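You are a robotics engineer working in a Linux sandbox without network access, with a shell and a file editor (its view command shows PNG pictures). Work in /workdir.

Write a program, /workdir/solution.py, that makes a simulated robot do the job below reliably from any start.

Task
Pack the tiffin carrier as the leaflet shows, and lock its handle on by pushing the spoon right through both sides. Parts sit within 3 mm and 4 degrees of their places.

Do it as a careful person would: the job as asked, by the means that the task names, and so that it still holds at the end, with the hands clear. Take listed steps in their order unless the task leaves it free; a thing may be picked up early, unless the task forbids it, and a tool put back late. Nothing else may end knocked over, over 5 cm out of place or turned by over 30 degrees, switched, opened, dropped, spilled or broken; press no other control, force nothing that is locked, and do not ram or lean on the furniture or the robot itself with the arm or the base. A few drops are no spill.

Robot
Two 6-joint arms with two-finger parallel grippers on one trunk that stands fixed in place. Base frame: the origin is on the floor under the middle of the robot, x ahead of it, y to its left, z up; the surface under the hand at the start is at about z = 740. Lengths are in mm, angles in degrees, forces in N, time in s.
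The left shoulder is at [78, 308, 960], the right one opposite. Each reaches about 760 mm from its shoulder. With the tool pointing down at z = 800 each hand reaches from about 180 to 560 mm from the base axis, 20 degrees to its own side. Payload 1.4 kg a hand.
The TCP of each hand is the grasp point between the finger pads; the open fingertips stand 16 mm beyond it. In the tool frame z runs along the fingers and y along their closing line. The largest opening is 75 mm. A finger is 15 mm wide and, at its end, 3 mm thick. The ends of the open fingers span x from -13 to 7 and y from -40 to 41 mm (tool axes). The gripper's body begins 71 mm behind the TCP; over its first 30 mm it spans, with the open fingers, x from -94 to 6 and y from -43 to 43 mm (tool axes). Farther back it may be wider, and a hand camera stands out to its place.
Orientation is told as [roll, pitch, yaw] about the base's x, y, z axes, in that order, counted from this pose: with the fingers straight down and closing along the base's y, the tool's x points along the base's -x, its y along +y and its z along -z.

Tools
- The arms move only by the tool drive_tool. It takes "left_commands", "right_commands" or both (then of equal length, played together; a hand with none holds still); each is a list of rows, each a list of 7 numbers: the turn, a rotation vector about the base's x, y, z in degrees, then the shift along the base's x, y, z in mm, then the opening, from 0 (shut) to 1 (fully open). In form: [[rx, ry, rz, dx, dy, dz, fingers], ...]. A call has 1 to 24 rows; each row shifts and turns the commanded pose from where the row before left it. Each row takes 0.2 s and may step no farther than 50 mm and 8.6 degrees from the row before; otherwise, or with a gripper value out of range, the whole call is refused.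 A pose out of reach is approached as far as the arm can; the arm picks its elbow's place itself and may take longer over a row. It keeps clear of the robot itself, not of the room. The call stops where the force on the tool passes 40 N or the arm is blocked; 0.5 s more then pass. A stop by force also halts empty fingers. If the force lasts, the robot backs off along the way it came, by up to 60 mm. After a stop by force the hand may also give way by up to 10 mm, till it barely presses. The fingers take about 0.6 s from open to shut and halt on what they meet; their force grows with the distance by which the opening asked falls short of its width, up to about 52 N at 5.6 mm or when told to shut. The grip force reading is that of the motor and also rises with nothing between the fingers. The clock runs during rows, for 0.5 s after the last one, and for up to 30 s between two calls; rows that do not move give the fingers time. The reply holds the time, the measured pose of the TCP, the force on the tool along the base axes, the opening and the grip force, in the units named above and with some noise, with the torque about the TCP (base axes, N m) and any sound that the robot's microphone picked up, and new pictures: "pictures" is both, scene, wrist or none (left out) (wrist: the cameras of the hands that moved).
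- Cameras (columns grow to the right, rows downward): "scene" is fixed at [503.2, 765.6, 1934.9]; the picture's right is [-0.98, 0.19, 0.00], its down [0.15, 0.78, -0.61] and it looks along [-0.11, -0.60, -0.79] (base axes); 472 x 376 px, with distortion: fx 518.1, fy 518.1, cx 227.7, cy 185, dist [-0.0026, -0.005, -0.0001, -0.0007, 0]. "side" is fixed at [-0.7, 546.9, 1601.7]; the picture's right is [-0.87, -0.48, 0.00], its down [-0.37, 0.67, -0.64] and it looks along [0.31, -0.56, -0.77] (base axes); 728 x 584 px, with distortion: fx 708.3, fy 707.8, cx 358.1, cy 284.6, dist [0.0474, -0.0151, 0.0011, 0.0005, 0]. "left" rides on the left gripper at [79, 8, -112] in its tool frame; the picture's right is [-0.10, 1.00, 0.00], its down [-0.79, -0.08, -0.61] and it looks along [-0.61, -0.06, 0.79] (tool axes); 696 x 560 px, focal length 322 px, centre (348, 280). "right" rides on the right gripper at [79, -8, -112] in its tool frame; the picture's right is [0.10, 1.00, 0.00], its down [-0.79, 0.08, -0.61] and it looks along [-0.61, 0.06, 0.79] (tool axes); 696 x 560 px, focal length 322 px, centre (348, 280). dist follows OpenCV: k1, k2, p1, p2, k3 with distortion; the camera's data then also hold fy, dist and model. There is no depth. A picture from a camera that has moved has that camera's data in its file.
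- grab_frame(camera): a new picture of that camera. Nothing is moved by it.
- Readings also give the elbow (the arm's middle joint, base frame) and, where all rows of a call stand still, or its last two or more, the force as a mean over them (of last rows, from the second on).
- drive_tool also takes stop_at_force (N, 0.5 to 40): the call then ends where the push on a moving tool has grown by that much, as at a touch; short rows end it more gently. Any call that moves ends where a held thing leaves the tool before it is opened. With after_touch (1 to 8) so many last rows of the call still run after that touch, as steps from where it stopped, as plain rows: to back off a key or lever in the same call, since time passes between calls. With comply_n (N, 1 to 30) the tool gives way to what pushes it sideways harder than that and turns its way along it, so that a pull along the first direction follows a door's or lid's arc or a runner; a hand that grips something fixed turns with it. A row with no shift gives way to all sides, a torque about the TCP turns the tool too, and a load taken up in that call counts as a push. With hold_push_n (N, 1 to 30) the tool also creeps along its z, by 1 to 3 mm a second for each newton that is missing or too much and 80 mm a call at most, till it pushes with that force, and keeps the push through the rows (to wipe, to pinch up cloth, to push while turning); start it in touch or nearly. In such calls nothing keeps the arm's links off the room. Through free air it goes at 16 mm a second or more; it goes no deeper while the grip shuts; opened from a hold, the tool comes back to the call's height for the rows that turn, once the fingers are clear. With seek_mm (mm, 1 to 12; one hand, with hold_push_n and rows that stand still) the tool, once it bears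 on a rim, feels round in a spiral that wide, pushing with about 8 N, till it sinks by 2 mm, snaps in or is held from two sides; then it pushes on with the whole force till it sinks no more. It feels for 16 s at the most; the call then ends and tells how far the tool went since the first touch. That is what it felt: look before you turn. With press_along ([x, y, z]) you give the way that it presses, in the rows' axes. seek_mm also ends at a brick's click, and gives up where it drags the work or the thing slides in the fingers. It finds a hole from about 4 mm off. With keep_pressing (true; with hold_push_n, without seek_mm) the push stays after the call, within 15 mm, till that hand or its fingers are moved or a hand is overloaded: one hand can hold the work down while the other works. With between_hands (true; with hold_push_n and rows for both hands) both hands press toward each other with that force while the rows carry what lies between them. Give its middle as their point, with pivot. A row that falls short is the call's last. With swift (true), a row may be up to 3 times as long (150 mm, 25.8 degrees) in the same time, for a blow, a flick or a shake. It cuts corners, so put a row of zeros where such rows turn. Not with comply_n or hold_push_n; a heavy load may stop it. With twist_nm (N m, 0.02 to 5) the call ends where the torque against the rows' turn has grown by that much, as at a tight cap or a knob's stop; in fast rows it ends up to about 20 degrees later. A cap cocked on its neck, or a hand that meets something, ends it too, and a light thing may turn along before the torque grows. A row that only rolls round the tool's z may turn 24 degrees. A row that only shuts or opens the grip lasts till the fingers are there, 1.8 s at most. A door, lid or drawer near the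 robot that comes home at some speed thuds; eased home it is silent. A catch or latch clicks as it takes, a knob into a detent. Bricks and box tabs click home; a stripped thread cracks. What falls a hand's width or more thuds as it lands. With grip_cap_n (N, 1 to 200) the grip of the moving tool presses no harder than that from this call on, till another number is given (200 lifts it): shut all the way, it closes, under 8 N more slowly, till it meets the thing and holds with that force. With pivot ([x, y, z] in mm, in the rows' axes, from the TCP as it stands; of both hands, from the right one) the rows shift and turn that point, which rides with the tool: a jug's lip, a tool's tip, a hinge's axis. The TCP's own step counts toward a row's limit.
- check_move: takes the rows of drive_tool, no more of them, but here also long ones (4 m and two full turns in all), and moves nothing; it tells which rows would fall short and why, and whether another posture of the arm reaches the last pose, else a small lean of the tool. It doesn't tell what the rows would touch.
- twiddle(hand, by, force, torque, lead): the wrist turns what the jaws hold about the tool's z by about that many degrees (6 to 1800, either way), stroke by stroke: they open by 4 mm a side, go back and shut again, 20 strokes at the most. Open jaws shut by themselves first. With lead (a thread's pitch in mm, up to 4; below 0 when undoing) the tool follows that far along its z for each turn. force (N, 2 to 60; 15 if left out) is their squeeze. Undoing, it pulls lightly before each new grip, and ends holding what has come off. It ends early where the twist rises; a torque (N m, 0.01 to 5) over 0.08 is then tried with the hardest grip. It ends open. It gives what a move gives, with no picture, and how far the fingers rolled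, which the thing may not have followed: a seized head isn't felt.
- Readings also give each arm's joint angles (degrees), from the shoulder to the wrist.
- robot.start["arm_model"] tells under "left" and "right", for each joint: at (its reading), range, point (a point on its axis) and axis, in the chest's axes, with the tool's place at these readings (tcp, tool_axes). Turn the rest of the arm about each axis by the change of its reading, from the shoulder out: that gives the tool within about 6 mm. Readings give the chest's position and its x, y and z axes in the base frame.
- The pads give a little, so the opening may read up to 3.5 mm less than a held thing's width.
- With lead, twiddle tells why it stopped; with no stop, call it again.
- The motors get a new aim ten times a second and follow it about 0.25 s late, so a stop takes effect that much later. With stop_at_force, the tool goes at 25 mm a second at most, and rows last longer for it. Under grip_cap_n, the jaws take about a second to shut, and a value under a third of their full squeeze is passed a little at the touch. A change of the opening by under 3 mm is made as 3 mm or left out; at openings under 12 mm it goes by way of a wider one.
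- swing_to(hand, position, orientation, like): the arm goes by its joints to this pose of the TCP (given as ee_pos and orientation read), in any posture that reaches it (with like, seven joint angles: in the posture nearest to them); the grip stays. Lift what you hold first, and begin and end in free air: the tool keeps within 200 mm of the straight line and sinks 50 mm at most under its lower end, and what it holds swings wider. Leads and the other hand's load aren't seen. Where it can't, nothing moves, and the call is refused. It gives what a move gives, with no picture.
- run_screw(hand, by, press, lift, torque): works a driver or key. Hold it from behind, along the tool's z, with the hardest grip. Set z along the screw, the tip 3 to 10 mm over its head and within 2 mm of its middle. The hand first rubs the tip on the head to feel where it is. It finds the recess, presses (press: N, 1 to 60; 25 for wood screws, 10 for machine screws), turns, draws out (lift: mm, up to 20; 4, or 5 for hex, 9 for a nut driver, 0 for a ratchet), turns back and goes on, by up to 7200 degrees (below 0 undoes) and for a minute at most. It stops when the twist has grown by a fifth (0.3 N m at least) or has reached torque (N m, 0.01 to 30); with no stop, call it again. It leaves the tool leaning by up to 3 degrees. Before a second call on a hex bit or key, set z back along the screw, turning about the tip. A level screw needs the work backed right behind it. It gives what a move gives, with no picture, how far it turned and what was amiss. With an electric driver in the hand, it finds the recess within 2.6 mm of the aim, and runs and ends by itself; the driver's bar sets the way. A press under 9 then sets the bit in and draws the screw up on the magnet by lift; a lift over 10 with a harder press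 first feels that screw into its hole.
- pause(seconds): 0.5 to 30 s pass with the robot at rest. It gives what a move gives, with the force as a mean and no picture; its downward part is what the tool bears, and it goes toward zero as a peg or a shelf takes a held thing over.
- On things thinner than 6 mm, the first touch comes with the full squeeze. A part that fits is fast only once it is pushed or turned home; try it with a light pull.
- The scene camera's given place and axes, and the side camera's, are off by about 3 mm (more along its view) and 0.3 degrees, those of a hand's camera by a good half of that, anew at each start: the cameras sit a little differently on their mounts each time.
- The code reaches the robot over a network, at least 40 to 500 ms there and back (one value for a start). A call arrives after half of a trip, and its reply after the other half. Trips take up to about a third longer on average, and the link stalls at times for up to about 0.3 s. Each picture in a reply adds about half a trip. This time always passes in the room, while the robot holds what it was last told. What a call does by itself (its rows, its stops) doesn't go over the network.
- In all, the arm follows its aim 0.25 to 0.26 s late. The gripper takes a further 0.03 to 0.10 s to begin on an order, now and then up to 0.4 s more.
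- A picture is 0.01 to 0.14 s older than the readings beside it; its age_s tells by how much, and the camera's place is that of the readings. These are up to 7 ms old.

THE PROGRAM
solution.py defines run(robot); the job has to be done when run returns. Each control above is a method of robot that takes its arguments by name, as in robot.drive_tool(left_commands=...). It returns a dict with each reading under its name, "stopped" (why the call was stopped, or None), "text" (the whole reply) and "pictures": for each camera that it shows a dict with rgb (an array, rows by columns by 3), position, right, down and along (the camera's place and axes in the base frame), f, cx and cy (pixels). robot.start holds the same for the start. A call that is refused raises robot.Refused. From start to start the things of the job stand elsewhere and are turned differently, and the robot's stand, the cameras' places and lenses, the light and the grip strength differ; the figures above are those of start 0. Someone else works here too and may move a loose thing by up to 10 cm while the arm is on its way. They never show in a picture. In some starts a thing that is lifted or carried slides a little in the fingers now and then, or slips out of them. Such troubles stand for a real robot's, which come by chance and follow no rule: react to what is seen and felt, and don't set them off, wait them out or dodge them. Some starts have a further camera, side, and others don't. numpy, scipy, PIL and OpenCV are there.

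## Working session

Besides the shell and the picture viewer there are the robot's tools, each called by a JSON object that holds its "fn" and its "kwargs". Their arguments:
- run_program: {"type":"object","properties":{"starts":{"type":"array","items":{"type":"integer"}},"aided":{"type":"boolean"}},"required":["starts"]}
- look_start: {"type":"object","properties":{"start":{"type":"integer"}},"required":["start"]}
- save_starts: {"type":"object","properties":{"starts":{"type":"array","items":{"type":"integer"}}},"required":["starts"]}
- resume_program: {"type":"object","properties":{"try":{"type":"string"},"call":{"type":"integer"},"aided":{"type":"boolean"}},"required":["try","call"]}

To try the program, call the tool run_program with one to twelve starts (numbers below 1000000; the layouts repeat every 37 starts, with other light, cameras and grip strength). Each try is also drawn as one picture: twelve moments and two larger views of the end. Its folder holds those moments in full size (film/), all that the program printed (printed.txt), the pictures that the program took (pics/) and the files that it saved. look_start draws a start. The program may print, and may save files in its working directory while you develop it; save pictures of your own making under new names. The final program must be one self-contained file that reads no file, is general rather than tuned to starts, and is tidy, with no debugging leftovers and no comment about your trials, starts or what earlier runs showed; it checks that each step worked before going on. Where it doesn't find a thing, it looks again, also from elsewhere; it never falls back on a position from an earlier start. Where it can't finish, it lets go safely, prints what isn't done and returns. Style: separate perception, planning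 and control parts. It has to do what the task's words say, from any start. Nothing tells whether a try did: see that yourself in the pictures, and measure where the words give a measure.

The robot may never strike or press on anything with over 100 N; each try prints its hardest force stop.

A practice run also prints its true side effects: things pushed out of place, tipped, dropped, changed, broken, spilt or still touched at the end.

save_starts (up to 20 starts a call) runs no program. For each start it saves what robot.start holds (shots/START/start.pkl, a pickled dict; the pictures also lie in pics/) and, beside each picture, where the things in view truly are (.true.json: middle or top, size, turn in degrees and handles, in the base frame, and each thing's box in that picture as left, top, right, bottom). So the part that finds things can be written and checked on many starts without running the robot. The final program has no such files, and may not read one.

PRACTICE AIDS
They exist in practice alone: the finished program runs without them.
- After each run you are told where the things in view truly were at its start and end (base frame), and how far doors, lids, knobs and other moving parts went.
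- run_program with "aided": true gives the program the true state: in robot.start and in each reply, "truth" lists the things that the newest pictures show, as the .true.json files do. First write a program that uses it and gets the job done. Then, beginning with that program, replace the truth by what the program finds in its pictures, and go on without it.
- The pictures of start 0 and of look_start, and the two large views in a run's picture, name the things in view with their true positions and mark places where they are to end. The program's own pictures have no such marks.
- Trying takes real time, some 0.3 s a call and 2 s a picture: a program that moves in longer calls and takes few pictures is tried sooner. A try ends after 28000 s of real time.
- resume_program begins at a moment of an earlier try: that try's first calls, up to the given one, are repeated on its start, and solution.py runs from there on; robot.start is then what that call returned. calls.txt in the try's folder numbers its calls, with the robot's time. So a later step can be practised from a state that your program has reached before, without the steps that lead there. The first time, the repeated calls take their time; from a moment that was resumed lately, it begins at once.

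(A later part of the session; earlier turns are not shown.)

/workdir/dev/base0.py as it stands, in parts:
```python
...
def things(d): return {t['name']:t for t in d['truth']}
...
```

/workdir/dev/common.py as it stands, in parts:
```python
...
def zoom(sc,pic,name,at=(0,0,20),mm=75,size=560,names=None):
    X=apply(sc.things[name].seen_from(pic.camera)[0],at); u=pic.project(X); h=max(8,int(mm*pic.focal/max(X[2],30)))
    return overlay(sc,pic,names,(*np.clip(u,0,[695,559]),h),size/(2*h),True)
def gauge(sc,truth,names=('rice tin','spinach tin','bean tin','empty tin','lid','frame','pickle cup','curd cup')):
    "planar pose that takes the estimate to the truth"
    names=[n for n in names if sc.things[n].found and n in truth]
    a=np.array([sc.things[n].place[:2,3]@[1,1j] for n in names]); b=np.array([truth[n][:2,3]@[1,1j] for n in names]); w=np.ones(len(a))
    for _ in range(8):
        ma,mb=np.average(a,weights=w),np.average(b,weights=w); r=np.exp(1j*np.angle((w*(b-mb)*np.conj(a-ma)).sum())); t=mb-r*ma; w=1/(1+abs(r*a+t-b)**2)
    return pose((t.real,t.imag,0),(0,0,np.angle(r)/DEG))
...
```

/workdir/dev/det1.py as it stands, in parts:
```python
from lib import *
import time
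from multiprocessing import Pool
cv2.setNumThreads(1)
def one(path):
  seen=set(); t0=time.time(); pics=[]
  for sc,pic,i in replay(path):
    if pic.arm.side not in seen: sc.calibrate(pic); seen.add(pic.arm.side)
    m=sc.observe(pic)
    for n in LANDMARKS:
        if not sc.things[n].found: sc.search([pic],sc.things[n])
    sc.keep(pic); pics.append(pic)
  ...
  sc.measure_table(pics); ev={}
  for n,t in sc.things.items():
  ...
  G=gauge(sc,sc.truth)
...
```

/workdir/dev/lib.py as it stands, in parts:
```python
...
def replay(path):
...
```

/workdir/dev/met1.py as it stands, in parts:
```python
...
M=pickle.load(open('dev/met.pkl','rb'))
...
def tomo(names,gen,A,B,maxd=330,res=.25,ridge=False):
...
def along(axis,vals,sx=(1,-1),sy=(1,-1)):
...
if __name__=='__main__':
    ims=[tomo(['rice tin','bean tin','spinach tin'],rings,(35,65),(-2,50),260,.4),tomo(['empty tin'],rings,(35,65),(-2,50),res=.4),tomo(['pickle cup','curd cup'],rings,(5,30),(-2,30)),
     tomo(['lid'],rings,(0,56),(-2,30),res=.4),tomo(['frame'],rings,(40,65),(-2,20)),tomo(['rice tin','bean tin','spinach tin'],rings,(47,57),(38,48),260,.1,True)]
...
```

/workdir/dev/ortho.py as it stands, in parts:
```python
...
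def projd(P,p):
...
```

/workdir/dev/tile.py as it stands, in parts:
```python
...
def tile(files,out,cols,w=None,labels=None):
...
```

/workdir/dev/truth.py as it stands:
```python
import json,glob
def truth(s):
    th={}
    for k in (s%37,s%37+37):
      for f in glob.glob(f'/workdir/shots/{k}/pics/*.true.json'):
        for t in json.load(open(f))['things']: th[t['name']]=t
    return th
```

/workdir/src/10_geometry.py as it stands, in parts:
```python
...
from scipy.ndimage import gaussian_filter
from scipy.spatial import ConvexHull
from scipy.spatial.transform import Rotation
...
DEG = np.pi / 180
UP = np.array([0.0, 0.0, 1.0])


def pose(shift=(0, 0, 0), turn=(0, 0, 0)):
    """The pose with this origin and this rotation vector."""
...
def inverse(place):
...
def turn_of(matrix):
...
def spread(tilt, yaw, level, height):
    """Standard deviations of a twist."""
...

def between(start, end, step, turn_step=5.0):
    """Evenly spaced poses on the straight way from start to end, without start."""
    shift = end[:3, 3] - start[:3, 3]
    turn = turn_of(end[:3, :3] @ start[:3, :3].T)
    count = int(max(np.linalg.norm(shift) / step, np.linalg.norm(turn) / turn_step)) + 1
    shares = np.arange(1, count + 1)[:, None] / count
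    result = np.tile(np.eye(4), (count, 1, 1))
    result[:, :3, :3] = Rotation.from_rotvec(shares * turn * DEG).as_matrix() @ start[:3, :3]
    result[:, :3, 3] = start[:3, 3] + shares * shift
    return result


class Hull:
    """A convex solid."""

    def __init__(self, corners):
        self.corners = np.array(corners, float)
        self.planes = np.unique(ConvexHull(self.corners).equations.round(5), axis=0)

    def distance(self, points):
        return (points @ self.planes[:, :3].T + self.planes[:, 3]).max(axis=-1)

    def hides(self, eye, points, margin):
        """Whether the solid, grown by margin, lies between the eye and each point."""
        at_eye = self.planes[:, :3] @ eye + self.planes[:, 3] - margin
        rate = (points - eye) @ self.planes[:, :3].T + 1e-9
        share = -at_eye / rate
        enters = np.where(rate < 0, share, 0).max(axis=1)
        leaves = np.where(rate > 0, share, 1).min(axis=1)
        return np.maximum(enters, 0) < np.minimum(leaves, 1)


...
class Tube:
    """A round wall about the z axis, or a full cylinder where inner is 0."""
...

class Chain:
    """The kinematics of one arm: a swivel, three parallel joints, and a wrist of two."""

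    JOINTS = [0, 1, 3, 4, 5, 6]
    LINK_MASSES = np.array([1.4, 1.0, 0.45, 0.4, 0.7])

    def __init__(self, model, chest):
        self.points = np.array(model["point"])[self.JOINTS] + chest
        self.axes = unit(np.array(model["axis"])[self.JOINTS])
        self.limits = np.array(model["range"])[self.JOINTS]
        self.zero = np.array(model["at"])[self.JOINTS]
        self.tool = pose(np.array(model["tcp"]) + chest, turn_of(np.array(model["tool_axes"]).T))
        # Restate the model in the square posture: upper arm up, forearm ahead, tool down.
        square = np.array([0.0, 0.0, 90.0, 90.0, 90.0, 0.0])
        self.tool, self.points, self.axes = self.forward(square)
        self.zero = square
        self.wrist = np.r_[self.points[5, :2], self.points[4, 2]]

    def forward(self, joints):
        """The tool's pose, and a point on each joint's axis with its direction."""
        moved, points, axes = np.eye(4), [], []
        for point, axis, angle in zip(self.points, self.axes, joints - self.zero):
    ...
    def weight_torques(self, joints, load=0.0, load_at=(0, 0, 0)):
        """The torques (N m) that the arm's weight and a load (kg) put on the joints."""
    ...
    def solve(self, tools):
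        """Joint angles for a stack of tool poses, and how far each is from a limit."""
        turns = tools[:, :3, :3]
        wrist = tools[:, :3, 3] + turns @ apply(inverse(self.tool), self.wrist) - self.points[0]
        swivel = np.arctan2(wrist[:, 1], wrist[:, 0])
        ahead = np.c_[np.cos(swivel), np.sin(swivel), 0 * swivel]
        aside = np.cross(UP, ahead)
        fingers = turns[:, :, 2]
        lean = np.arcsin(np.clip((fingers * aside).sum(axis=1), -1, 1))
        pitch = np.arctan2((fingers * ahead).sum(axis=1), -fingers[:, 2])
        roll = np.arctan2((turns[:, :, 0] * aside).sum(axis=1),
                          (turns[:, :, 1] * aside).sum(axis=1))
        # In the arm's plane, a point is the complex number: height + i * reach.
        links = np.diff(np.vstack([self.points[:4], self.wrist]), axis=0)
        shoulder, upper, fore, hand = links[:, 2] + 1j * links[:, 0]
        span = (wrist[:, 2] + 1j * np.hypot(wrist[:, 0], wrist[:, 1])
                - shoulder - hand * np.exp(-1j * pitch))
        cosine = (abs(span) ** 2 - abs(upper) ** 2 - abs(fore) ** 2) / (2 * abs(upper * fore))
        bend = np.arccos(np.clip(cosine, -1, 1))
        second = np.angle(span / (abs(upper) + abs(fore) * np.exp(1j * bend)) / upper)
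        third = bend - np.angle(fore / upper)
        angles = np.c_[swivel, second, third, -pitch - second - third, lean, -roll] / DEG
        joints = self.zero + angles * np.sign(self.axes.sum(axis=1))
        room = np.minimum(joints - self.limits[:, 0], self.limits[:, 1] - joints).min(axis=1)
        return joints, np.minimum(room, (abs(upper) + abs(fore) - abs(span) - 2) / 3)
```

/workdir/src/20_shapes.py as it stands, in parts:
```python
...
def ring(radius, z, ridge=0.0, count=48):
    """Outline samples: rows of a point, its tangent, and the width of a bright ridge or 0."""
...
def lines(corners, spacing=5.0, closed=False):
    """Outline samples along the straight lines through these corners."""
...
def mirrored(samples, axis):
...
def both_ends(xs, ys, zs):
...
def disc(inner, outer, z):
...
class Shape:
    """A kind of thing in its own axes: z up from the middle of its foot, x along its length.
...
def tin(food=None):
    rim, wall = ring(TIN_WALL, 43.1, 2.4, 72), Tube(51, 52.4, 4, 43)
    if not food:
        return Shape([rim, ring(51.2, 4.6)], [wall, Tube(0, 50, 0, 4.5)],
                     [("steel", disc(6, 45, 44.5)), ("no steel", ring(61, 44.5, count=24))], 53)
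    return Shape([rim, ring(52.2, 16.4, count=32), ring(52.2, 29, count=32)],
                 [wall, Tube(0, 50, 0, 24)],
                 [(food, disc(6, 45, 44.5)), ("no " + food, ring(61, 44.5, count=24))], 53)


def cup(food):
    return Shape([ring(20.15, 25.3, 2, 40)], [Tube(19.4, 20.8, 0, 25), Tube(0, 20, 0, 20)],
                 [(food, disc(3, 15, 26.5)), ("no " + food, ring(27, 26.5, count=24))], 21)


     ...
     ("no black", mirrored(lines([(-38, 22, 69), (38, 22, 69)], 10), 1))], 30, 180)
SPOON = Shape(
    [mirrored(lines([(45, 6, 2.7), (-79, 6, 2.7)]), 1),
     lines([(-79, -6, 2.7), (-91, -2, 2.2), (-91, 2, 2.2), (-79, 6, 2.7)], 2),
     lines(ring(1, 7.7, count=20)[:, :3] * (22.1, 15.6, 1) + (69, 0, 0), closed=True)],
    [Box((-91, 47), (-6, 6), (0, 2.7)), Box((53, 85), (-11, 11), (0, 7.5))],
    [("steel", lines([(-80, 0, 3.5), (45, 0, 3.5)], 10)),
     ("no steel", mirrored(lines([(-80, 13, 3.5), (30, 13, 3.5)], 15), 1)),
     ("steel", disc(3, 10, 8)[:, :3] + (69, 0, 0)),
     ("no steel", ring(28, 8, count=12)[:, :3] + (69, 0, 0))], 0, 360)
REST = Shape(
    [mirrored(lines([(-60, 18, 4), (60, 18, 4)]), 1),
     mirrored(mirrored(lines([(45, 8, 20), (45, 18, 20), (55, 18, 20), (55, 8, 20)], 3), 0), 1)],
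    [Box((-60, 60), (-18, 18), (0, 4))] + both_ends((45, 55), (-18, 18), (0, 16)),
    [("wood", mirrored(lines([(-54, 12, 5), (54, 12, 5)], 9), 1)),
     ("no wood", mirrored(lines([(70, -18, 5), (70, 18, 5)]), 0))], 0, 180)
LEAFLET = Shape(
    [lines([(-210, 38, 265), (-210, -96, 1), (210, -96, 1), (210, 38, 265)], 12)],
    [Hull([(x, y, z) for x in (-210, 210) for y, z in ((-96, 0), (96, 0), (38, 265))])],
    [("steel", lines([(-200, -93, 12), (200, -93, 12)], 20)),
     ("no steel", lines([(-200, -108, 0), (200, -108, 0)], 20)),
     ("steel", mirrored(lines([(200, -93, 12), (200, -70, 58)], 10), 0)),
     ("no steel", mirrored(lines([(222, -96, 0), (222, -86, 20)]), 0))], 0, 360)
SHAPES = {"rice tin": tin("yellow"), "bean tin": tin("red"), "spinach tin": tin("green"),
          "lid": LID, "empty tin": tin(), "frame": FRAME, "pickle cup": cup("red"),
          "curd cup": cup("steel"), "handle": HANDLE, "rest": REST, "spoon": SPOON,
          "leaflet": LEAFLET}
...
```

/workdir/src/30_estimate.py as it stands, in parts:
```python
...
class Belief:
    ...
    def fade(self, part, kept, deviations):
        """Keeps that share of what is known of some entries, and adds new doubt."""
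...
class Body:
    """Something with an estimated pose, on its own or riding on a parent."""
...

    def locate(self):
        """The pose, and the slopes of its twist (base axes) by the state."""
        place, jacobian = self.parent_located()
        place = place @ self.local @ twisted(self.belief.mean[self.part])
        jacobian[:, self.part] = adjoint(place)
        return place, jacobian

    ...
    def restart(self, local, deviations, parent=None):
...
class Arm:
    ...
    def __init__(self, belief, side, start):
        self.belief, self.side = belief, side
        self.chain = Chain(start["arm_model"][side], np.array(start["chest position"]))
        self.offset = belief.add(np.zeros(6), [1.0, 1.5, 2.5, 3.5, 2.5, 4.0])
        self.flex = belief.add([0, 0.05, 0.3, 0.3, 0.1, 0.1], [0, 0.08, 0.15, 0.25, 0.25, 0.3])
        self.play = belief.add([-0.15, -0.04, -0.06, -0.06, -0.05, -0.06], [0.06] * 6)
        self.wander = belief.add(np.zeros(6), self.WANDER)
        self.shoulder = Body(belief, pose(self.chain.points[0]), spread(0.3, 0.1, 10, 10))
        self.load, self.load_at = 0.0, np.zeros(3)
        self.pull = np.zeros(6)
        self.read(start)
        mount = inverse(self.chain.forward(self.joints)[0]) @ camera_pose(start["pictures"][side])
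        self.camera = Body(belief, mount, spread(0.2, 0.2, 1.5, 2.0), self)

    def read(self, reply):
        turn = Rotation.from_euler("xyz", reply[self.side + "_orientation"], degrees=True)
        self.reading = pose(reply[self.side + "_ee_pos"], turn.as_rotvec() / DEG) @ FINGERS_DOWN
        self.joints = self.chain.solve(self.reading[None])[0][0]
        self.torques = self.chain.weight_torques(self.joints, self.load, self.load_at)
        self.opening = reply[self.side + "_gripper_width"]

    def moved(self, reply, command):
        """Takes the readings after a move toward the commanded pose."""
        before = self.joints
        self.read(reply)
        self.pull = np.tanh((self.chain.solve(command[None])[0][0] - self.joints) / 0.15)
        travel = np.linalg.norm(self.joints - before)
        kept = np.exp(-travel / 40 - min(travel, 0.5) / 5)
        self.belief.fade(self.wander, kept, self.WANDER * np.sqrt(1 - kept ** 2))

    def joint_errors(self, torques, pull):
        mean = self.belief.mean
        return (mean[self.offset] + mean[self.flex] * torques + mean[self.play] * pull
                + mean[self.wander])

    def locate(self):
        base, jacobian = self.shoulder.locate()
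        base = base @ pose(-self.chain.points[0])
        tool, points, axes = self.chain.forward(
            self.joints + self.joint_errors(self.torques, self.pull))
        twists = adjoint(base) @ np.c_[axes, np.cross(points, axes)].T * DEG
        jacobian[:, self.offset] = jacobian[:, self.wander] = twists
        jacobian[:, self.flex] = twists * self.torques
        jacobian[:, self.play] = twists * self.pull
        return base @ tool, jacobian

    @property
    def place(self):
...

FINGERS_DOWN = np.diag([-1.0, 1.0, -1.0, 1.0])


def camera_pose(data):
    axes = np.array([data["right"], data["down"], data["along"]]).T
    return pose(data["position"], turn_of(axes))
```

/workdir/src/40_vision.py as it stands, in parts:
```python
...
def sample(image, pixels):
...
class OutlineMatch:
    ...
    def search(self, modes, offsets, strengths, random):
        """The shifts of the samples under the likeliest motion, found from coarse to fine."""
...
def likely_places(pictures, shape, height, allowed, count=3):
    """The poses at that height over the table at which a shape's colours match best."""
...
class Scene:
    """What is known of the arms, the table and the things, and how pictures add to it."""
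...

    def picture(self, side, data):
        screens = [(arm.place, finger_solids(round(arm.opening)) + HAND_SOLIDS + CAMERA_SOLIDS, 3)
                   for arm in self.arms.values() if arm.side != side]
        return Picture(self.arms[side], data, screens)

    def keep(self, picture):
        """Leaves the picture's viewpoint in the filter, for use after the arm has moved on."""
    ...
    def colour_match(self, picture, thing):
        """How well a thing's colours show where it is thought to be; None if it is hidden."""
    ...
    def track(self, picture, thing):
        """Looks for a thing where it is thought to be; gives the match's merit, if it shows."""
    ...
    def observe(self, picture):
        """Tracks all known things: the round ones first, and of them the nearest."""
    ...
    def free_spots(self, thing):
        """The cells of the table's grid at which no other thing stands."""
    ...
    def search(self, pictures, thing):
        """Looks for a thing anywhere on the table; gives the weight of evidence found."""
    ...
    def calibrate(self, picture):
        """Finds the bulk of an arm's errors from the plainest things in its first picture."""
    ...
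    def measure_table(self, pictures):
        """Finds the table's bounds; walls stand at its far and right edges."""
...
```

```bash
cd /workdir && cat > dev/det2.py <<'E'
from lib import *
ims=[];lab=[]
for s in (17,20,25):
  seen=set(); pics=[]
  for sc,pic,i in replay(f'runs/010_start{s}/log.pkl'):
    if pic.arm.side not in seen: sc.calibrate(pic); seen.add(pic.arm.side)
    m=sc.observe(pic)
    for n in LANDMARKS:
        if not sc.things[n].found: sc.search([pic],sc.things[n])
    sc.keep(pic); pics.append(pic)
  sc.measure_table(pics)
  for n,t in sc.things.items():
      if not t.found: sc.search(pics,t)
  G=gauge(sc,sc.truth)
  print(s,*[(n,(inverse(sc.truth[n])@G@sc.things[n].place)[:3,3]) for n in ('spoon','leaflet','pickle cup')])
  t=sc.things['curd cup']; T=inverse(G)@sc.truth['curd cup']
  print([(p[:2,3]-T[:2,3]).round() for p in likely_places(pics,t.shape,0,sc.free_spots(t))])
  t.restart(T,spread(.1,1,1,.1)); t.found=True
  for p in pics:
      r=sc.track(p,t)
      if r is not None: ims.append(zoom(sc,p,'curd cup',mm=45,size=280)); lab.append(f'{s} {r:.2f} {sc.colour_match(p,t) or 0:.2f}')
  if s==17:
    for p in pics:
      r=sc.track(p,sc.things['pickle cup'])
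      if r is not None: ims.append(zoom(sc,p,'pickle cup',mm=45,size=280)); lab.append(f'{s} {r:.2f}')
tile(ims,'v/a.png',6,280,lab)
E
python3 dev/det2.py
```

```text
17 ('spoon', array([-0.09,  1.92,  0.05])) ('leaflet', array([-0.81,  2.72,  0.09])) ('pickle cup', array([-2.43, -3.42, -0.06]))
[array([-2.00,  1.00]), array([-26.00, 124.00]), array([-188.00,  448.00])]
20 ('spoon', array([-0.58,  2.99, -0.07])) ('leaflet', array([-0.16,  2.88,  0.03])) ('pickle cup', array([-0.00, -0.01, -0.01]))
[array([-1.00,  2.00]), array([ 50.00,  80.00]), array([-70.00, 593.00])]
25 ('spoon', array([-0.25,  2.59,  0.03])) ('leaflet', array([-0.30,  3.02, -0.00])) ('pickle cup', array([ 1.01, -0.49,  0.01]))
[array([-3.00,  2.00]), array([   0.00,  131.00]), array([  63.00,  581.00])]
```

View /workdir/v/a.png

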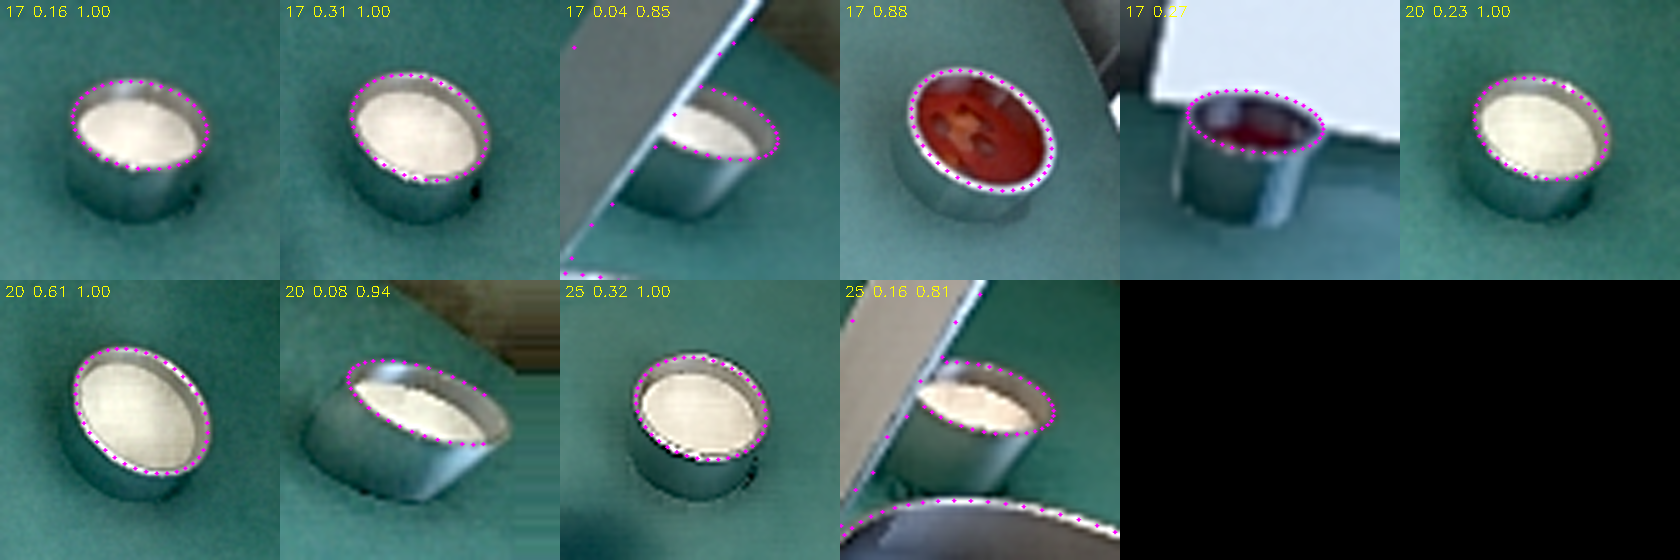

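```bash
cd /workdir && cat > dev/met5.py <<'E'
from met1 import *
M[:]=[m for m in M if '005' not in m['path'] or m['i']<42]
for s in (17,20,25,34,36,13,11):
  seen=set(); pics=[]
  for sc,pic,i in replay(f'runs/010_start{s}/log.pkl'):
    if pic.arm.side not in seen: sc.calibrate(pic); seen.add(pic.arm.side)
    m=sc.observe(pic)
    for n in LANDMARKS:
        if not sc.things[n].found: sc.search([pic],sc.things[n])
    sc.keep(pic); pics.append(pic)
  for n in('empty tin','frame'): sc.search(pics,sc.things[n])
  G=gauge(sc,sc.truth)
  for p in pics: M.append(dict(rgb=p.rgb,free=p.free,rel={n:inverse(G@p.camera.place)@T for n,T in sc.truth.items()}))
ims=[tomo(['spoon'],along(0,[-75,-45,-30],(1,),(1,)),(-14,14),(-8,16),420,res=.2),
tomo(['spoon'],along(0,[0,15,42],(1,),(1,)),(-14,14),(-8,16),420,res=.2),
tomo(['spoon'],along(0,[66,69,72],(1,),(1,)),(-22,22),(-8,20),420,res=.25),
tomo(['rest'],along(0,[-30,0,30],(1,),(1,)),(-22,22),(-8,24),420,res=.25),
tomo(['rest'],along(1,[-14,14]),(35,65),(-4,26),420,res=.25),
tomo(['leaflet'],along(0,[-180,-100,100,180],(1,),(1,)),(-105,-80),(-8,17),520,res=.2)]
tile(ims,'v/a.png',3,480)
E
python3 dev/met5.py | sed -E 's/([0-9]\.[0-9]{2})[0-9]+/\1/g'
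```

```text
spoon [(-6.80, 7.00, 0.73), (6.19, 5.60, 0.6)]
spoon [(-5.60, 6.00, 0.8), (5.39, 6.80, 0.66)]
spoon [(-15.0, 7.75, 0.72), (18.0, 5.75, 0.68), (-3.25, 10.75, 0.6), (2.5, 14.25, 0.59)]
rest [(-6.25, 22.5, 0.79), (-17.25, 4.5, 0.71), (-17.25, -0.25, 0.68), (6.5, 21.25, 0.65), (-12.75, -6.0, 0.62), (-3.5, 6.5, 0.56)]
rest [(54.75, 19.75, 0.67), (45.25, 19.75, 0.64), (60.0, -1.0, 0.43), (55.75, 13.25, 0.41), (44.0, 11.75, 0.41), (58.25, 13.0, 0.39), (59.75, 4.75, 0.36)]
leaflet [(-95.99, 4.60, 0.62), (-92.99, 11.80, 0.43), (-90.99, 9.80, 0.43), (-95.99, 15.60, 0.41)]
```

View /workdir/v/a.png

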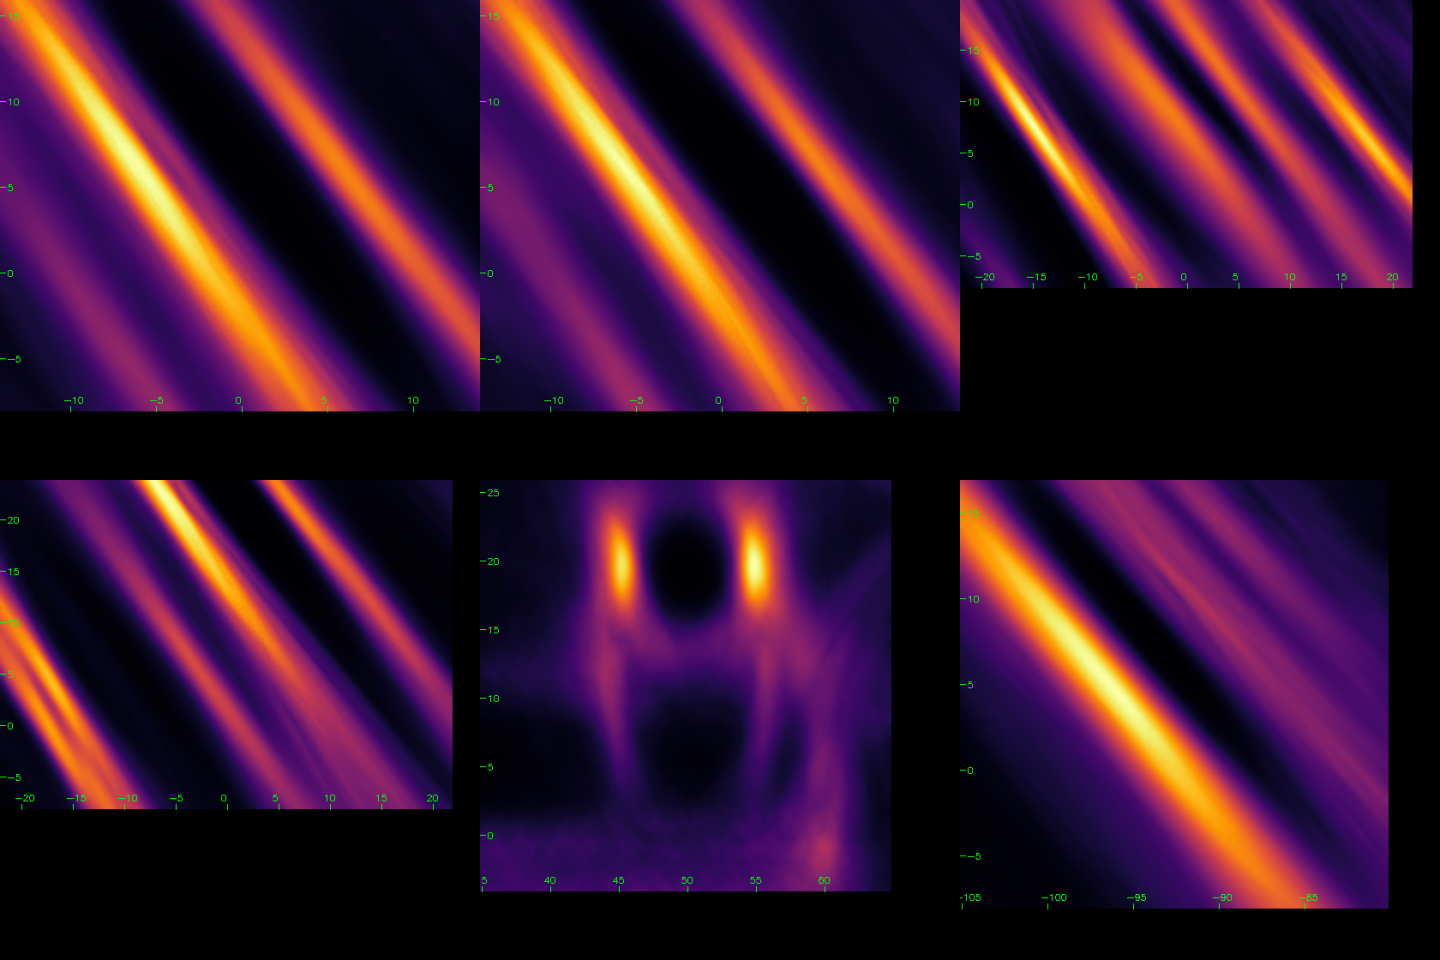

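```bash
cd /workdir && python3 - <<'E'
s=open('src/20_shapes.py').read()
a=s.index('SPOON = Shape('); b=s.index('LEAFLET = Shape(')
s=s[:a]+'''SPOON = Shape(
    [mirrored(lines([(45, 5.9, 6), (-79, 5.9, 6)]), 1),
     lines([(-79, -5.9, 6), (-91, -2, 5.7), (-91, 2, 5.7), (-79, 5.9, 6)], 2),
     lines(ring(1, 8, count=20)[:, :3] * (22.1, 15.6, 1) + (69, 0, 0), closed=True)],
    [Box((-91, 47), (-5.9, 5.9), (4, 6.3)), Box((53, 85), (-11, 11), (0, 7.5))],
    [("steel", lines([(-80, 0, 7), (45, 0, 7)], 10)),
     ("no steel", mirrored(lines([(-80, 13, 7), (30, 13, 7)], 15), 1)),
     ("steel", disc(3, 10, 8)[:, :3] + (69, 0, 0)),
     ("no steel", ring(28, 8, count=12)[:, :3] + (69, 0, 0))], 0, 360)
REST = Shape(
    [mirrored(lines([(-60, 17.7, 4.3), (60, 17.7, 4.3)], 8), 1),
     mirrored(lines([(45, -18, 20), (45, 18, 20), (55, 18, 20), (55, -18, 20)], 4, True), 0)],
    [Box((-60, 60), (-18, 18), (0, 4))] + both_ends((45, 55), (-18, 18), (0, 20)),
    [("wood", mirrored(lines([(-54, 14, 5), (54, 14, 5)], 9), 1)),
     ("wood", mirrored(mirrored(lines([(50, 9, 20.5), (50, 17, 20.5)], 2), 0), 1))], 0, 180)
'''+s[b:]
s=s.replace('(-210, -96, 1), (210, -96, 1)','(-210, -96, 4.5), (210, -96, 4.5)').replace('[(-200, -93, 12), (200, -93, 12)]','[(-200, -91, 16), (200, -91, 16)]').replace('(200, -93, 12), (200, -70, 58)','(200, -91, 16), (200, -70, 58)')
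s=s.replace('''    return Shape([ring(20.15, 25.3, 2, 40)], [Tube(19.4, 20.8, 0, 25), Tube(0, 20, 0, 20)],
''','''    return Shape([ring(20.15, 25.3, 2, 32), ring(21.2, 25.3, count=32)],
                 [Tube(19.4, 20.8, 0, 25), Tube(0, 20, 0, 20)],
''')
s=s.replace('''        return Shape([rim, ring(51.2, 4.6)], [wall, Tube(0, 50, 0, 4.5)],
''','''        return Shape([rim, ring(52.9, 43.1), ring(51.2, 4.6)], [wall, Tube(0, 50, 0, 4.5)],
''')
open('src/20_shapes.py','w').write(s)
E
timeout 500 python3 -u dev/det1.py | cut -c1-3,28-; ls runs/008_start5 runs/009_start5 runs/008_start19; grep -h -i "force\|stop" runs/00[89]_*/printed.txt | head -5 | cut -c1-250
cat > dev/t.py <<'E'
from lib import *
from ortho import projd
from truth import truth
import inspect
print(inspect.signature(projd))
out={}
for s in range(37):
    d=pickle.load(open(f'shots/{s}/start.pkl','rb')); p=d['pictures']['scene']
    G=TABLE_GRID.reshape(-1,3); u=projd(G,p).reshape(*TABLE_GRID.shape[:2],2)
    c=np.log(sample(p['rgb'],u).astype('f4')+8); m=np.uint8((c[...,0]-c[...,1]<-.13)&(abs(c[...,2]-c[...,1])<.2))
    m=cv2.morphologyEx(m,cv2.MORPH_OPEN,np.ones((5,5)))
    ys=TABLE_GRID[0,m.sum(0)>15,1]; xs=TABLE_GRID[m.sum(1)>15,0,0]
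    f=truth(s)['tiffin frame']; out[s]=(xs.min(),xs.max(),ys.min(),ys.max())
    print(s,int(ys.min()),int(ys.max()-ys.min()),int(f['centre'][0]),'room',int(f['centre'][1]-ys.min()),int(f['yaw']),end=' | ')
pickle.dump(out,open('dev/tables.pkl','wb'))
E
python3 dev/t.py
```

```text
17 ] rice 0.2 bean 0.9 spin 0.6 lid 0.5 empt 0.5(1.7) fram 1.0/-0(1.7) pick 3.8 curd 0.8(0.2) hand 1.1/1(1.3) rest 0.9/0(1.4) spoo 1.2/0(2.2) leaf 2.5/0(2.3)
11 ] rice 0.4 bean 0.5 spin 0.3 lid 0.2 empt 0.3(1.7) fram 0.4/-0(1.5) pick 0.5 curd 0.6(1.0) hand --(0.0) rest --(0.0) spoo 0.2/0(2.1) leaf 5.1/0(1.4)
20 ] rice 0.5 bean 0.6 spin 0.9 lid 0.1 empt 0.3(1.0) fram 0.3/-0(1.8) pick 0.7 curd 0.4(0.7) hand 0.4/0(1.8) rest 1.4/-0(1.3) spoo 1.4/0(2.3) leaf 0.9/0(2.0)
13 ] rice 0.5 bean 0.2 spin 0.8 lid 0.2 empt 0.4(2.2) fram 0.6/-0(1.6) pick 1.0 curd 0.5(2.2) hand 0.7/-0(1.0) rest --(0.0) spoo 1.3/-0(2.7) leaf 0.9/-0(2.0)
24 ] rice 0.1 bean 0.2 spin 0.8 lid 0.4 empt 0.5(0.9) fram 0.6/-1(1.7) pick 0.6 curd 0.3(1.1) hand 0.3/0(0.6) rest --(0.0) spoo 0.6/-0(2.2) leaf 1.0/-0(1.8)
3/ ] rice 0.2 bean 0.4 spin 0.2 lid 0.2 empt 0.6(0.8) fram 0.2/0(1.8) pick 0.6 curd 0.3(0.9) hand 1.0/-0(0.9) rest 0.8/0(1.3) spoo 0.5/0(2.3) leaf 0.7/0(2.1)
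25 ] rice 0.2 bean 0.5 spin 0.6 lid 0.3 empt 0.3(1.9) fram 0.2/-1(2.1) pick 1.0 curd 1.1(0.4) hand 0.7/-0(0.8) rest 1.1/-0(1.5) spoo 0.9/-0(2.6) leaf 1.1/0(2.2)
31 ] rice 0.2 bean 0.6 spin 0.7 lid 0.3 empt 0.6(1.6) fram 0.9/-1(1.7) pick 0.4 curd 0.1(1.6) hand 1.0/-0(0.6) rest --(0.0) spoo 1.1/0(2.7) leaf 1.9/0(1.5)
33 ] rice 0.5 bean 1.6 spin 1.2 lid 0.2 empt 0.5(1.6) fram 0.4/-1(1.7) pick 0.3 curd 0.3(3.0) hand 0.6/-0(1.2) rest --(0.0) spoo 0.5/-0(2.3) leaf 1.9/-0(1.7)
36 ] rice 0.6 bean 0.4 spin 0.1 lid 0.9 empt 0.6(2.5) fram 0.5/-0(1.5) pick 0.2 curd 0.4(1.6) hand 1.0/-0(1.0) rest 0.8/0(1.4) spoo 0.8/0(2.9) leaf 1.4/-0(2.2)
34 ] rice 0.7 bean 0.4 spin 0.1 lid 0.6 empt 0.5(1.3) fram 0.5/-1(1.7) pick 0.6 curd 0.7(1.1) hand 0.6/-0(0.7) rest 0.9/-0(2.0) spoo 0.7/-0(3.2) leaf 1.2/-0(2.2)
8/ ] rice 0.2 bean 0.2 spin 0.2 lid 0.2 empt 1.1(1.7) fram 0.3/-0(1.6) pick 1.3 curd 0.3(0.8) hand 0.6/-0(0.8) rest 3.1/0(1.2) spoo 0.8/0(2.5) leaf 6.4/-0(1.5)
runs/008_start19:
calls.txt
film
film.png
log.pkl
moves.txt
pics
printed.txt
solution.py

runs/008_start5:
calls.txt
film
film.png
log.pkl
moves.txt
pics
printed.txt
solution.py

runs/009_start5:
calls.txt
film
film.png
moves.txt
out.pkl
pics
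printed.txt
solution.py
{'stopped': None, 'text': "right hand would fall short: row 1, 2 (row 1: the arm would meet the robot's body; short by 43.0 mm and 0.0 degrees; no clear posture reaches the last pose from here)", 'right hand would fall short': "row 1, 2 (row 1: the a
{'stopped': None, 'text': "right hand would fall short: row 1, 2 (row 1: the arm would meet the robot's body; short by 43.0 mm and 0.0 degrees; no clear posture reaches the last pose from here)", 'right hand would fall short': "row 1, 2 (row 1: the a
(P, p)
0 -441 900 461 room 417 -72 | 1 -426 885 448 room 403 -83 | 2 -483 942 467 room 425 -92 | 3 -525 984 403 room 383 -95 | 4 -420 879 399 room 398 -89 | 5 -429 759 526 room 436 -90 | 6 -423 801 462 room 393 -80 | 7 -531 990 386 room 444 -96 | 8 -531 771 462 room 424 -82 | 9 -426 777 417 room 414 -98 | 10 -432 891 464 room 434 -87 | 11 -522 981 409 room 381 -109 | 12 -438 897 395 room 399 92 | 13 -522 981 411 room 493 164 | 14 -474 933 502 room 413 -99 | 15 -519 759 514 room 428 -91 | 16 -483 942 453 room 411 -95 | 17 -657 1116 398 room 515 99 | 18 -420 879 402 room 403 -92 | 19 -426 762 502 room 409 -99 | 20 -576 1035 415 room 422 -96 | 21 -501 960 438 room 433 -85 | 22 -525 984 510 room 404 -104 | 23 -660 1119 500 room 648 -77 | 24 -480 939 510 room 418 -80 | 25 -534 807 455 room 393 -94 | 26 -516 975 471 room 383 -92 | 27 -522 831 418 room 422 -93 | 28 -660 1119 518 room 575 -97 | 29 -471 780 403 room 392 -95 | 30 -579 1038 405 room 478 -88 | 31 -582 1041 460 room 459 -73 | 32 -525 747 420 room 358 86 | 33 -525 984 476 room 399 -93 | 34 -435 774 394 room 432 162 | 35 -444 903 455 room 442 -100 | 36 -450 909 453 room 383 6 | 
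```

```bash
cd /workdir && cat > dev/met6.py <<'E'
from met1 import *
M[:]=[]
for s in (17,20,25,34,36,13,11,31,8,33):
  seen=set(); pics=[]
  for sc,pic,i in replay(f'runs/010_start{s}/log.pkl'):
    if pic.arm.side not in seen: sc.calibrate(pic); seen.add(pic.arm.side)
    m=sc.observe(pic)
    for n in LANDMARKS:
        if not sc.things[n].found: sc.search([pic],sc.things[n])
    sc.keep(pic); pics.append(pic)
  sc.measure_table(pics)
  for p in pics: M.append(dict(rgb=p.rgb,free=p.free,rel={'w':inverse(p.camera.place)@pose((sc.table[0,0] if sc.table[0,0]>190 else 160,sc.table[0,1],740))},ok=sc.table[0,0]>190))
ims=[tomo(['w'],along(0,[20,60,100,140,180],(1,),(1,)),(-150,30),(-150,60),1200,res=1)]
ims.append(tomo(['w'],along(2,[0,30,60,90],(1,),(1,)),(500,800),(-200,50),1200,res=1.2))
M[:]=[m for m in M if m['ok']]
ims.append(tomo(['w'],along(2,[0,30,60,90],(1,),(1,)),(150,400),(-150,50),1200,res=1))
tile(ims,'v/a.png',3,480)
E
python3 dev/met6.py | sed -E 's/([0-9]\.[0-9]{2})[0-9]+/\1/g'; python3 - <<'E'
import pickle,glob
for f in glob.glob('/workdir/runs/008*/log.pkl'):
    for t,c,d in pickle.load(open(f,'rb')):
        if 'right_contact_force' in d and d['right_contact_force'][1]>14: print(f[13:25],d['right_ee_pos'],d['right_orientation'],d['right_contact_force']); break
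E
```

```text
w [(-2.0, 0.0, 0.53), (-22.0, -27.0, 0.3), (-26.0, -33.0, 0.29), (-20.0, -52.0, 0.28), (18.0, 29.0, 0.28), (-36.0, -99.0, 0.28), (-33.0, -90.0, 0.27), (22.0, 35.0, 0.27), (-25.0, -67.0, 0.27)]
w [(796.39, 48.39, 0.27), (768.79, 29.19, 0.25), (771.19, -54.80, 0.25), (777.19, 26.79, 0.24), (768.79, 41.19, 0.24), (642.79, -21.20, 0.24), (636.79, -18.80, 0.24), (618.79, -14.00, 0.23), (774.79, 37.59, 0.23)]
w [(207.0, -17.0, 0.51), (200.0, -2.0, 0.47), (207.0, -5.0, 0.4), (225.0, -23.0, 0.34), (227.0, -40.0, 0.34), (247.0, -62.0, 0.32), (242.0, -39.0, 0.3), (189.0, -2.0, 0.29), (254.0, -4.0, 0.28)]
```

View /workdir/v/a.png

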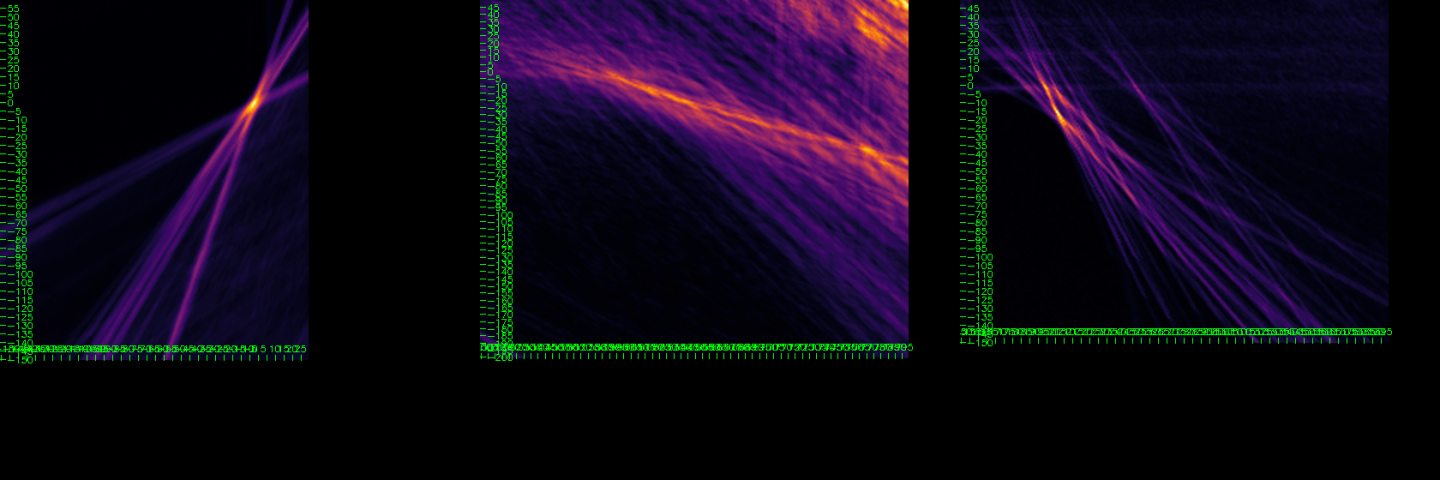

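```bash
cd /workdir && python3 - <<'E'
s=open('src/10_geometry.py').read()
s=s.replace('''        self.wrist = np.r_[self.points[5, :2], self.points[4, 2]]
''','''        self.wrist = np.r_[self.points[5, :2], self.points[4, 2]]
        self.senses = np.sign(self.axes.sum(axis=1))
        # In the arm's plane, a link is the complex number: height + i * reach.
        self.links = np.diff(np.vstack([self.points[:4], self.wrist]), axis=0) @ [1j, 0, 1]
''')
s=s.replace('''        # In the arm's plane, a point is the complex number: height + i * reach.
        links = np.diff(np.vstack([self.points[:4], self.wrist]), axis=0)
        shoulder, upper, fore, hand = links[:, 2] + 1j * links[:, 0]
''','''        shoulder, upper, fore, hand = self.links
''').replace("angles * np.sign(self.axes.sum(axis=1))","angles * self.senses")
s=s.rstrip()+'''

    def balls(self, joints):
        """For a stack of joint angles, the middles of balls that cover forearm and wrist."""
        angles = (joints - self.zero) * self.senses * DEG
        turns = np.exp(1j * np.cumsum(angles[:, 1:4], axis=1))
        elbow, bend, wrist = (self.links[0] + np.cumsum(self.links[1:] * turns, axis=1)).T
        flat = np.array([*np.linspace(elbow, bend, 6), wrist, wrist + 68j * turns[:, 2]]).T
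        return self.points[0] + np.stack([flat.imag * np.cos(angles[:, :1]),
                                          flat.imag * np.sin(angles[:, :1]), flat.real], axis=-1)

'''
s=s.replace("    LINK_MASSES = np.array([1.4, 1.0, 0.45, 0.4, 0.7])\n","    LINK_MASSES = np.array([1.4, 1.0, 0.45, 0.4, 0.7])\n    BALL_RADIUS = 42.0\n")
a=s.index('def between'); b=s.index('class Hull')
s=s[:a]+'''def between(start, end, step, turn_step=5.0):
    """Evenly spaced poses on the straight way from start to end, without start."""
    shift = end[:3, 3] - start[:3, 3]
    turn = turn_of(end[:3, :3] @ start[:3, :3].T)
    count = int(max(np.linalg.norm(shift) / step, np.linalg.norm(turn) / turn_step)) + 1
    shares = np.arange(1, count + 1)[:, None] / count
    result = np.tile(np.eye(4), (count, 1, 1))
    result[:, :3, :3] = Rotation.from_rotvec(shares * turn * DEG).as_matrix() @ start[:3, :3]
    result[:, :3, 3] = start[:3, 3] + shares * shift
    return result


'''+s[b:]
open('src/10_geometry.py','w').write(s)

s=open('src/30_estimate.py').read()
a=s.index('        self.load, self.load_at = 0.0'); b=s.index('    def locate(self):\n        base, jacobian = self.shoulder')
s=s[:a]+'''        self.load, self.load_at = 0.0, np.zeros(3)
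        self.joints = self.command = self.chain.solve(read_pose(start, side)[None])[0][0]
        self.read(start)
        self.mount = inverse(read_pose(start, side)) @ camera_pose(start["pictures"][side])
        self.camera = Body(belief, self.mount, spread(0.2, 0.2, 1.5, 2.0), self)

    def read(self, reply):
        self.opening = reply[self.side + "_gripper_width"]
        self.stands_at(read_pose(reply, self.side))

    def stands_at(self, reading):
        """Takes in the tool's pose as the motors tell it."""
        before, self.joints = self.joints, self.chain.solve(reading[None])[0][0]
        self.torques = self.chain.weight_torques(self.joints, self.load, self.load_at)
        self.pull = np.tanh((self.command - self.joints) / 0.15)
        travel = np.linalg.norm(self.joints - before)
        kept = np.exp(-travel / 40 - min(travel, 0.5) / 5)
        self.belief.fade(self.wander, kept, self.WANDER * np.sqrt(1 - kept ** 2))

    def joint_errors(self, torques, pull=0.0):
        mean = self.belief.mean
        return (mean[self.offset] + mean[self.flex] * torques + mean[self.play] * pull
                + mean[self.wander])

    @property
    def base(self):
        return self.shoulder.place @ pose(-self.chain.points[0])

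    def true_joints(self, tools):
        return self.chain.solve(inverse(self.base) @ tools)

    def readings_at(self, tools):
        """What the joints read when the tool truly is at these poses."""
        return np.array([
            joints - self.joint_errors(self.chain.weight_torques(
                joints - self.joint_errors(self.torques), self.load, self.load_at))
            for joints in self.true_joints(tools)[0]])

'''+s[b:]
s=s.replace('''def camera_pose(data):''','''def read_pose(reply, side):
    turn = Rotation.from_euler("xyz", reply[side + "_orientation"], degrees=True)
    return pose(reply[side + "_ee_pos"], turn.as_rotvec() / DEG) @ FINGERS_DOWN


def camera_pose(data):''')
s=s.replace('''FINGERS_DOWN = np.diag([-1.0, 1.0, -1.0, 1.0])


''','')
open('src/30_estimate.py','w').write(s)
s=open('src/10_geometry.py').read()
s=s.replace("UP = np.array([0.0, 0.0, 1.0])\n","UP = np.array([0.0, 0.0, 1.0])\nFINGERS_DOWN = np.diag([-1.0, 1.0, -1.0, 1.0])\n")
s=s.replace('''class Chain:''','''class Balls:
    def __init__(self, middles, radius):
        self.tree, self.radius = cKDTree(middles), radius

    def distance(self, points):
        return self.tree.query(points)[0] - self.radius


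class Chain:''').replace("import ConvexHull","import ConvexHull, cKDTree")
open('src/10_geometry.py','w').write(s)
s=open('src/40_vision.py').read()
s=s.replace('''    def picture(self, side, data):
''','''    def picture(self, side, data):
        self.arms[side].stands_at(camera_pose(data) @ inverse(self.arms[side].mount))
''')
open('src/40_vision.py','w').write(s)
E
cat > dev/t.py <<'E'
from lib import *
d=pickle.load(open('shots/0/start.pkl','rb')); sc=Scene(d); a=sc.arms['right']; c=a.chain
print(c.points,c.axes,c.limits,c.tool,c.wrist,c.senses,c.balls(c.zero[None]),d['pictures']['right']['right'],d['pictures']['right']['position'],sep='\n')
E
python3 dev/t.py; cat runs/009_start5/solution.py | tail -40
```

```text
[[  60.00 -300.00  919.10]
 [  79.97 -300.01  960.00]
 [  80.05 -299.97 1224.06]
 [ 325.06 -299.92 1283.99]
 [ 364.46 -300.00 1209.96]
 [ 325.05 -299.94 1174.68]]
[[ 0.00  0.00  1.00]
 [-0.00  1.00  0.00]
 [-0.00  1.00 -0.00]
 [-0.00  1.00 -0.00]
 [-1.00 -0.00  0.00]
 [-0.00  0.00 -1.00]]
[[-148.00  173.00]
 [ -88.00  118.00]
 [   2.00  175.00]
 [ -88.00   88.00]
 [   2.00  178.00]
 [-118.00  118.00]]
[[  -1.00    0.00   -0.00  280.96]
 [   0.00    1.00    0.00 -299.96]
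 [   0.00    0.00   -1.00 1043.67]
 [   0.00    0.00    0.00    1.00]]
[ 325.05 -299.94 1209.96]
[ 1.00  1.00  1.00  1.00 -1.00 -1.00]
[[[  80.05 -300.00 1224.06]
  [ 129.05 -300.00 1236.04]
  [ 178.05 -300.00 1248.03]
  [ 227.06 -300.00 1260.01]
  [ 276.06 -300.00 1272.00]
  [ 325.06 -300.00 1283.99]
  [ 325.05 -300.00 1209.96]
  [ 393.05 -300.00 1209.96]]]
[-0.10  1.00  0.01]
[ 261.20 -279.10 1092.00]
        d=s.r.grab_frame(camera=c); s.rec('pic '+tag,d); return d
def things(d): return {t['name']:t for t in d['truth']}
def tool(az,tilt,spin=0):
    "fingers lean by tilt toward azimuth az; spin about the fingers"
    return rv([0,0,az])@rv([0,-tilt,0])@rv([0,0,spin])@R0
def go(x,h,p,R,**kw):
    if not hasattr(x,'K'): x.K={a:Kin(x.r.start['arm_model'][a],np.array(x.r.start['chest position'])) for a in('left','right')}
    q=np.array(x.last[h+'_joint angles'])[[0,1,3,4,5,6]]
    p0,Ra=x.cmd[h]; w=rvec(R@Ra.T); p=np.array(p,float)
    for t in np.linspace(0.1,1,10):
        q,e=x.K[h].ik(p0+t*(p-p0),rv(t*w)@Ra,q)
        if e>0.5 or q[2]<19 or (q<x.K[h].rng[:,0]+2).any() or (q>x.K[h].rng[:,1]-2).any():
            print('UNREACHABLE',h,p,t,q.round(),e); return None
    return x.move(h,p,R,**kw)
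def run(robot):
    x=X(robot); h='right'; rng=np.random.default_rng(0)
    D=np.array([.28,.9,.55,.55,.5,.4]); out=[]
    def play(qs):
        rows=[]
        for q in qs:
            p,R=x.K[h].fk(q); p0,Ra=x.cmd[h]; rows.append([*map(float,rvec(R@Ra.T)),*map(float,p-p0),1.]); x.cmd[h]=(p,R)
        d=robot.drive_tool(right_commands=rows); d.pop('truth',0); x.rec('',d); return d
    def meas():
        q=np.array(x.last[h+'_joint angles'])[[0,1,3,4,5,6]]; p,R,P,A=x.K[h].fk(q,True); pm,Rm=x.pose(h)
        J=np.vstack([np.radians(np.cross(A,p-P).T)/3,A.T,np.eye(6)])
        return q+np.linalg.lstsq(J,np.r_[(pm-p)/3,rvec(Rm@R.T),np.zeros(6)],rcond=None)[0]
    try:
        go(x,h,[430,-250,990],tool(20,25))
        for pi,(p,R) in enumerate((([500,-230,900],tool(40,30)),([400,-200,930],tool(85,35)))):
            go(x,h,p,R,hold=2); q0=x.K[h].ik(*x.cmd[h])[0]
            for mode in ('fast','slow','dither','same'):
                for k in range(12 if mode!='fast' else 20):
                    q=meas(); qd=q0+rng.uniform(-1.2,1.2,6); s=np.sign(qd-q)
                    if mode=='fast': qs=[qd+s*D]
                    if mode=='slow': qs=[q+(qd-q)*a+s*D for a in (.2,.4,.6,.8,1)]
                    if mode=='dither': qs=[qd+D*a*np.array([1,1,-1,1,1,1]) for a in (2,-1.9,1.8,-1.7,1.6,-1.5,1.4,-1.3,1.2,-1.1,1,-.9,0)]
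                    if mode=='same':
                        s=np.array([1,1,-1,1,1,1]); qs=[qd-s*(D+1)]*2+[qd+s*D]
                    d=play(qs); out.append((pi,mode,q,qd,s,meas(),x.pose(h)[0]-x.K[h].fk(qd)[0]))
    finally: pickle.dump(out,open('out.pkl','wb'))
```

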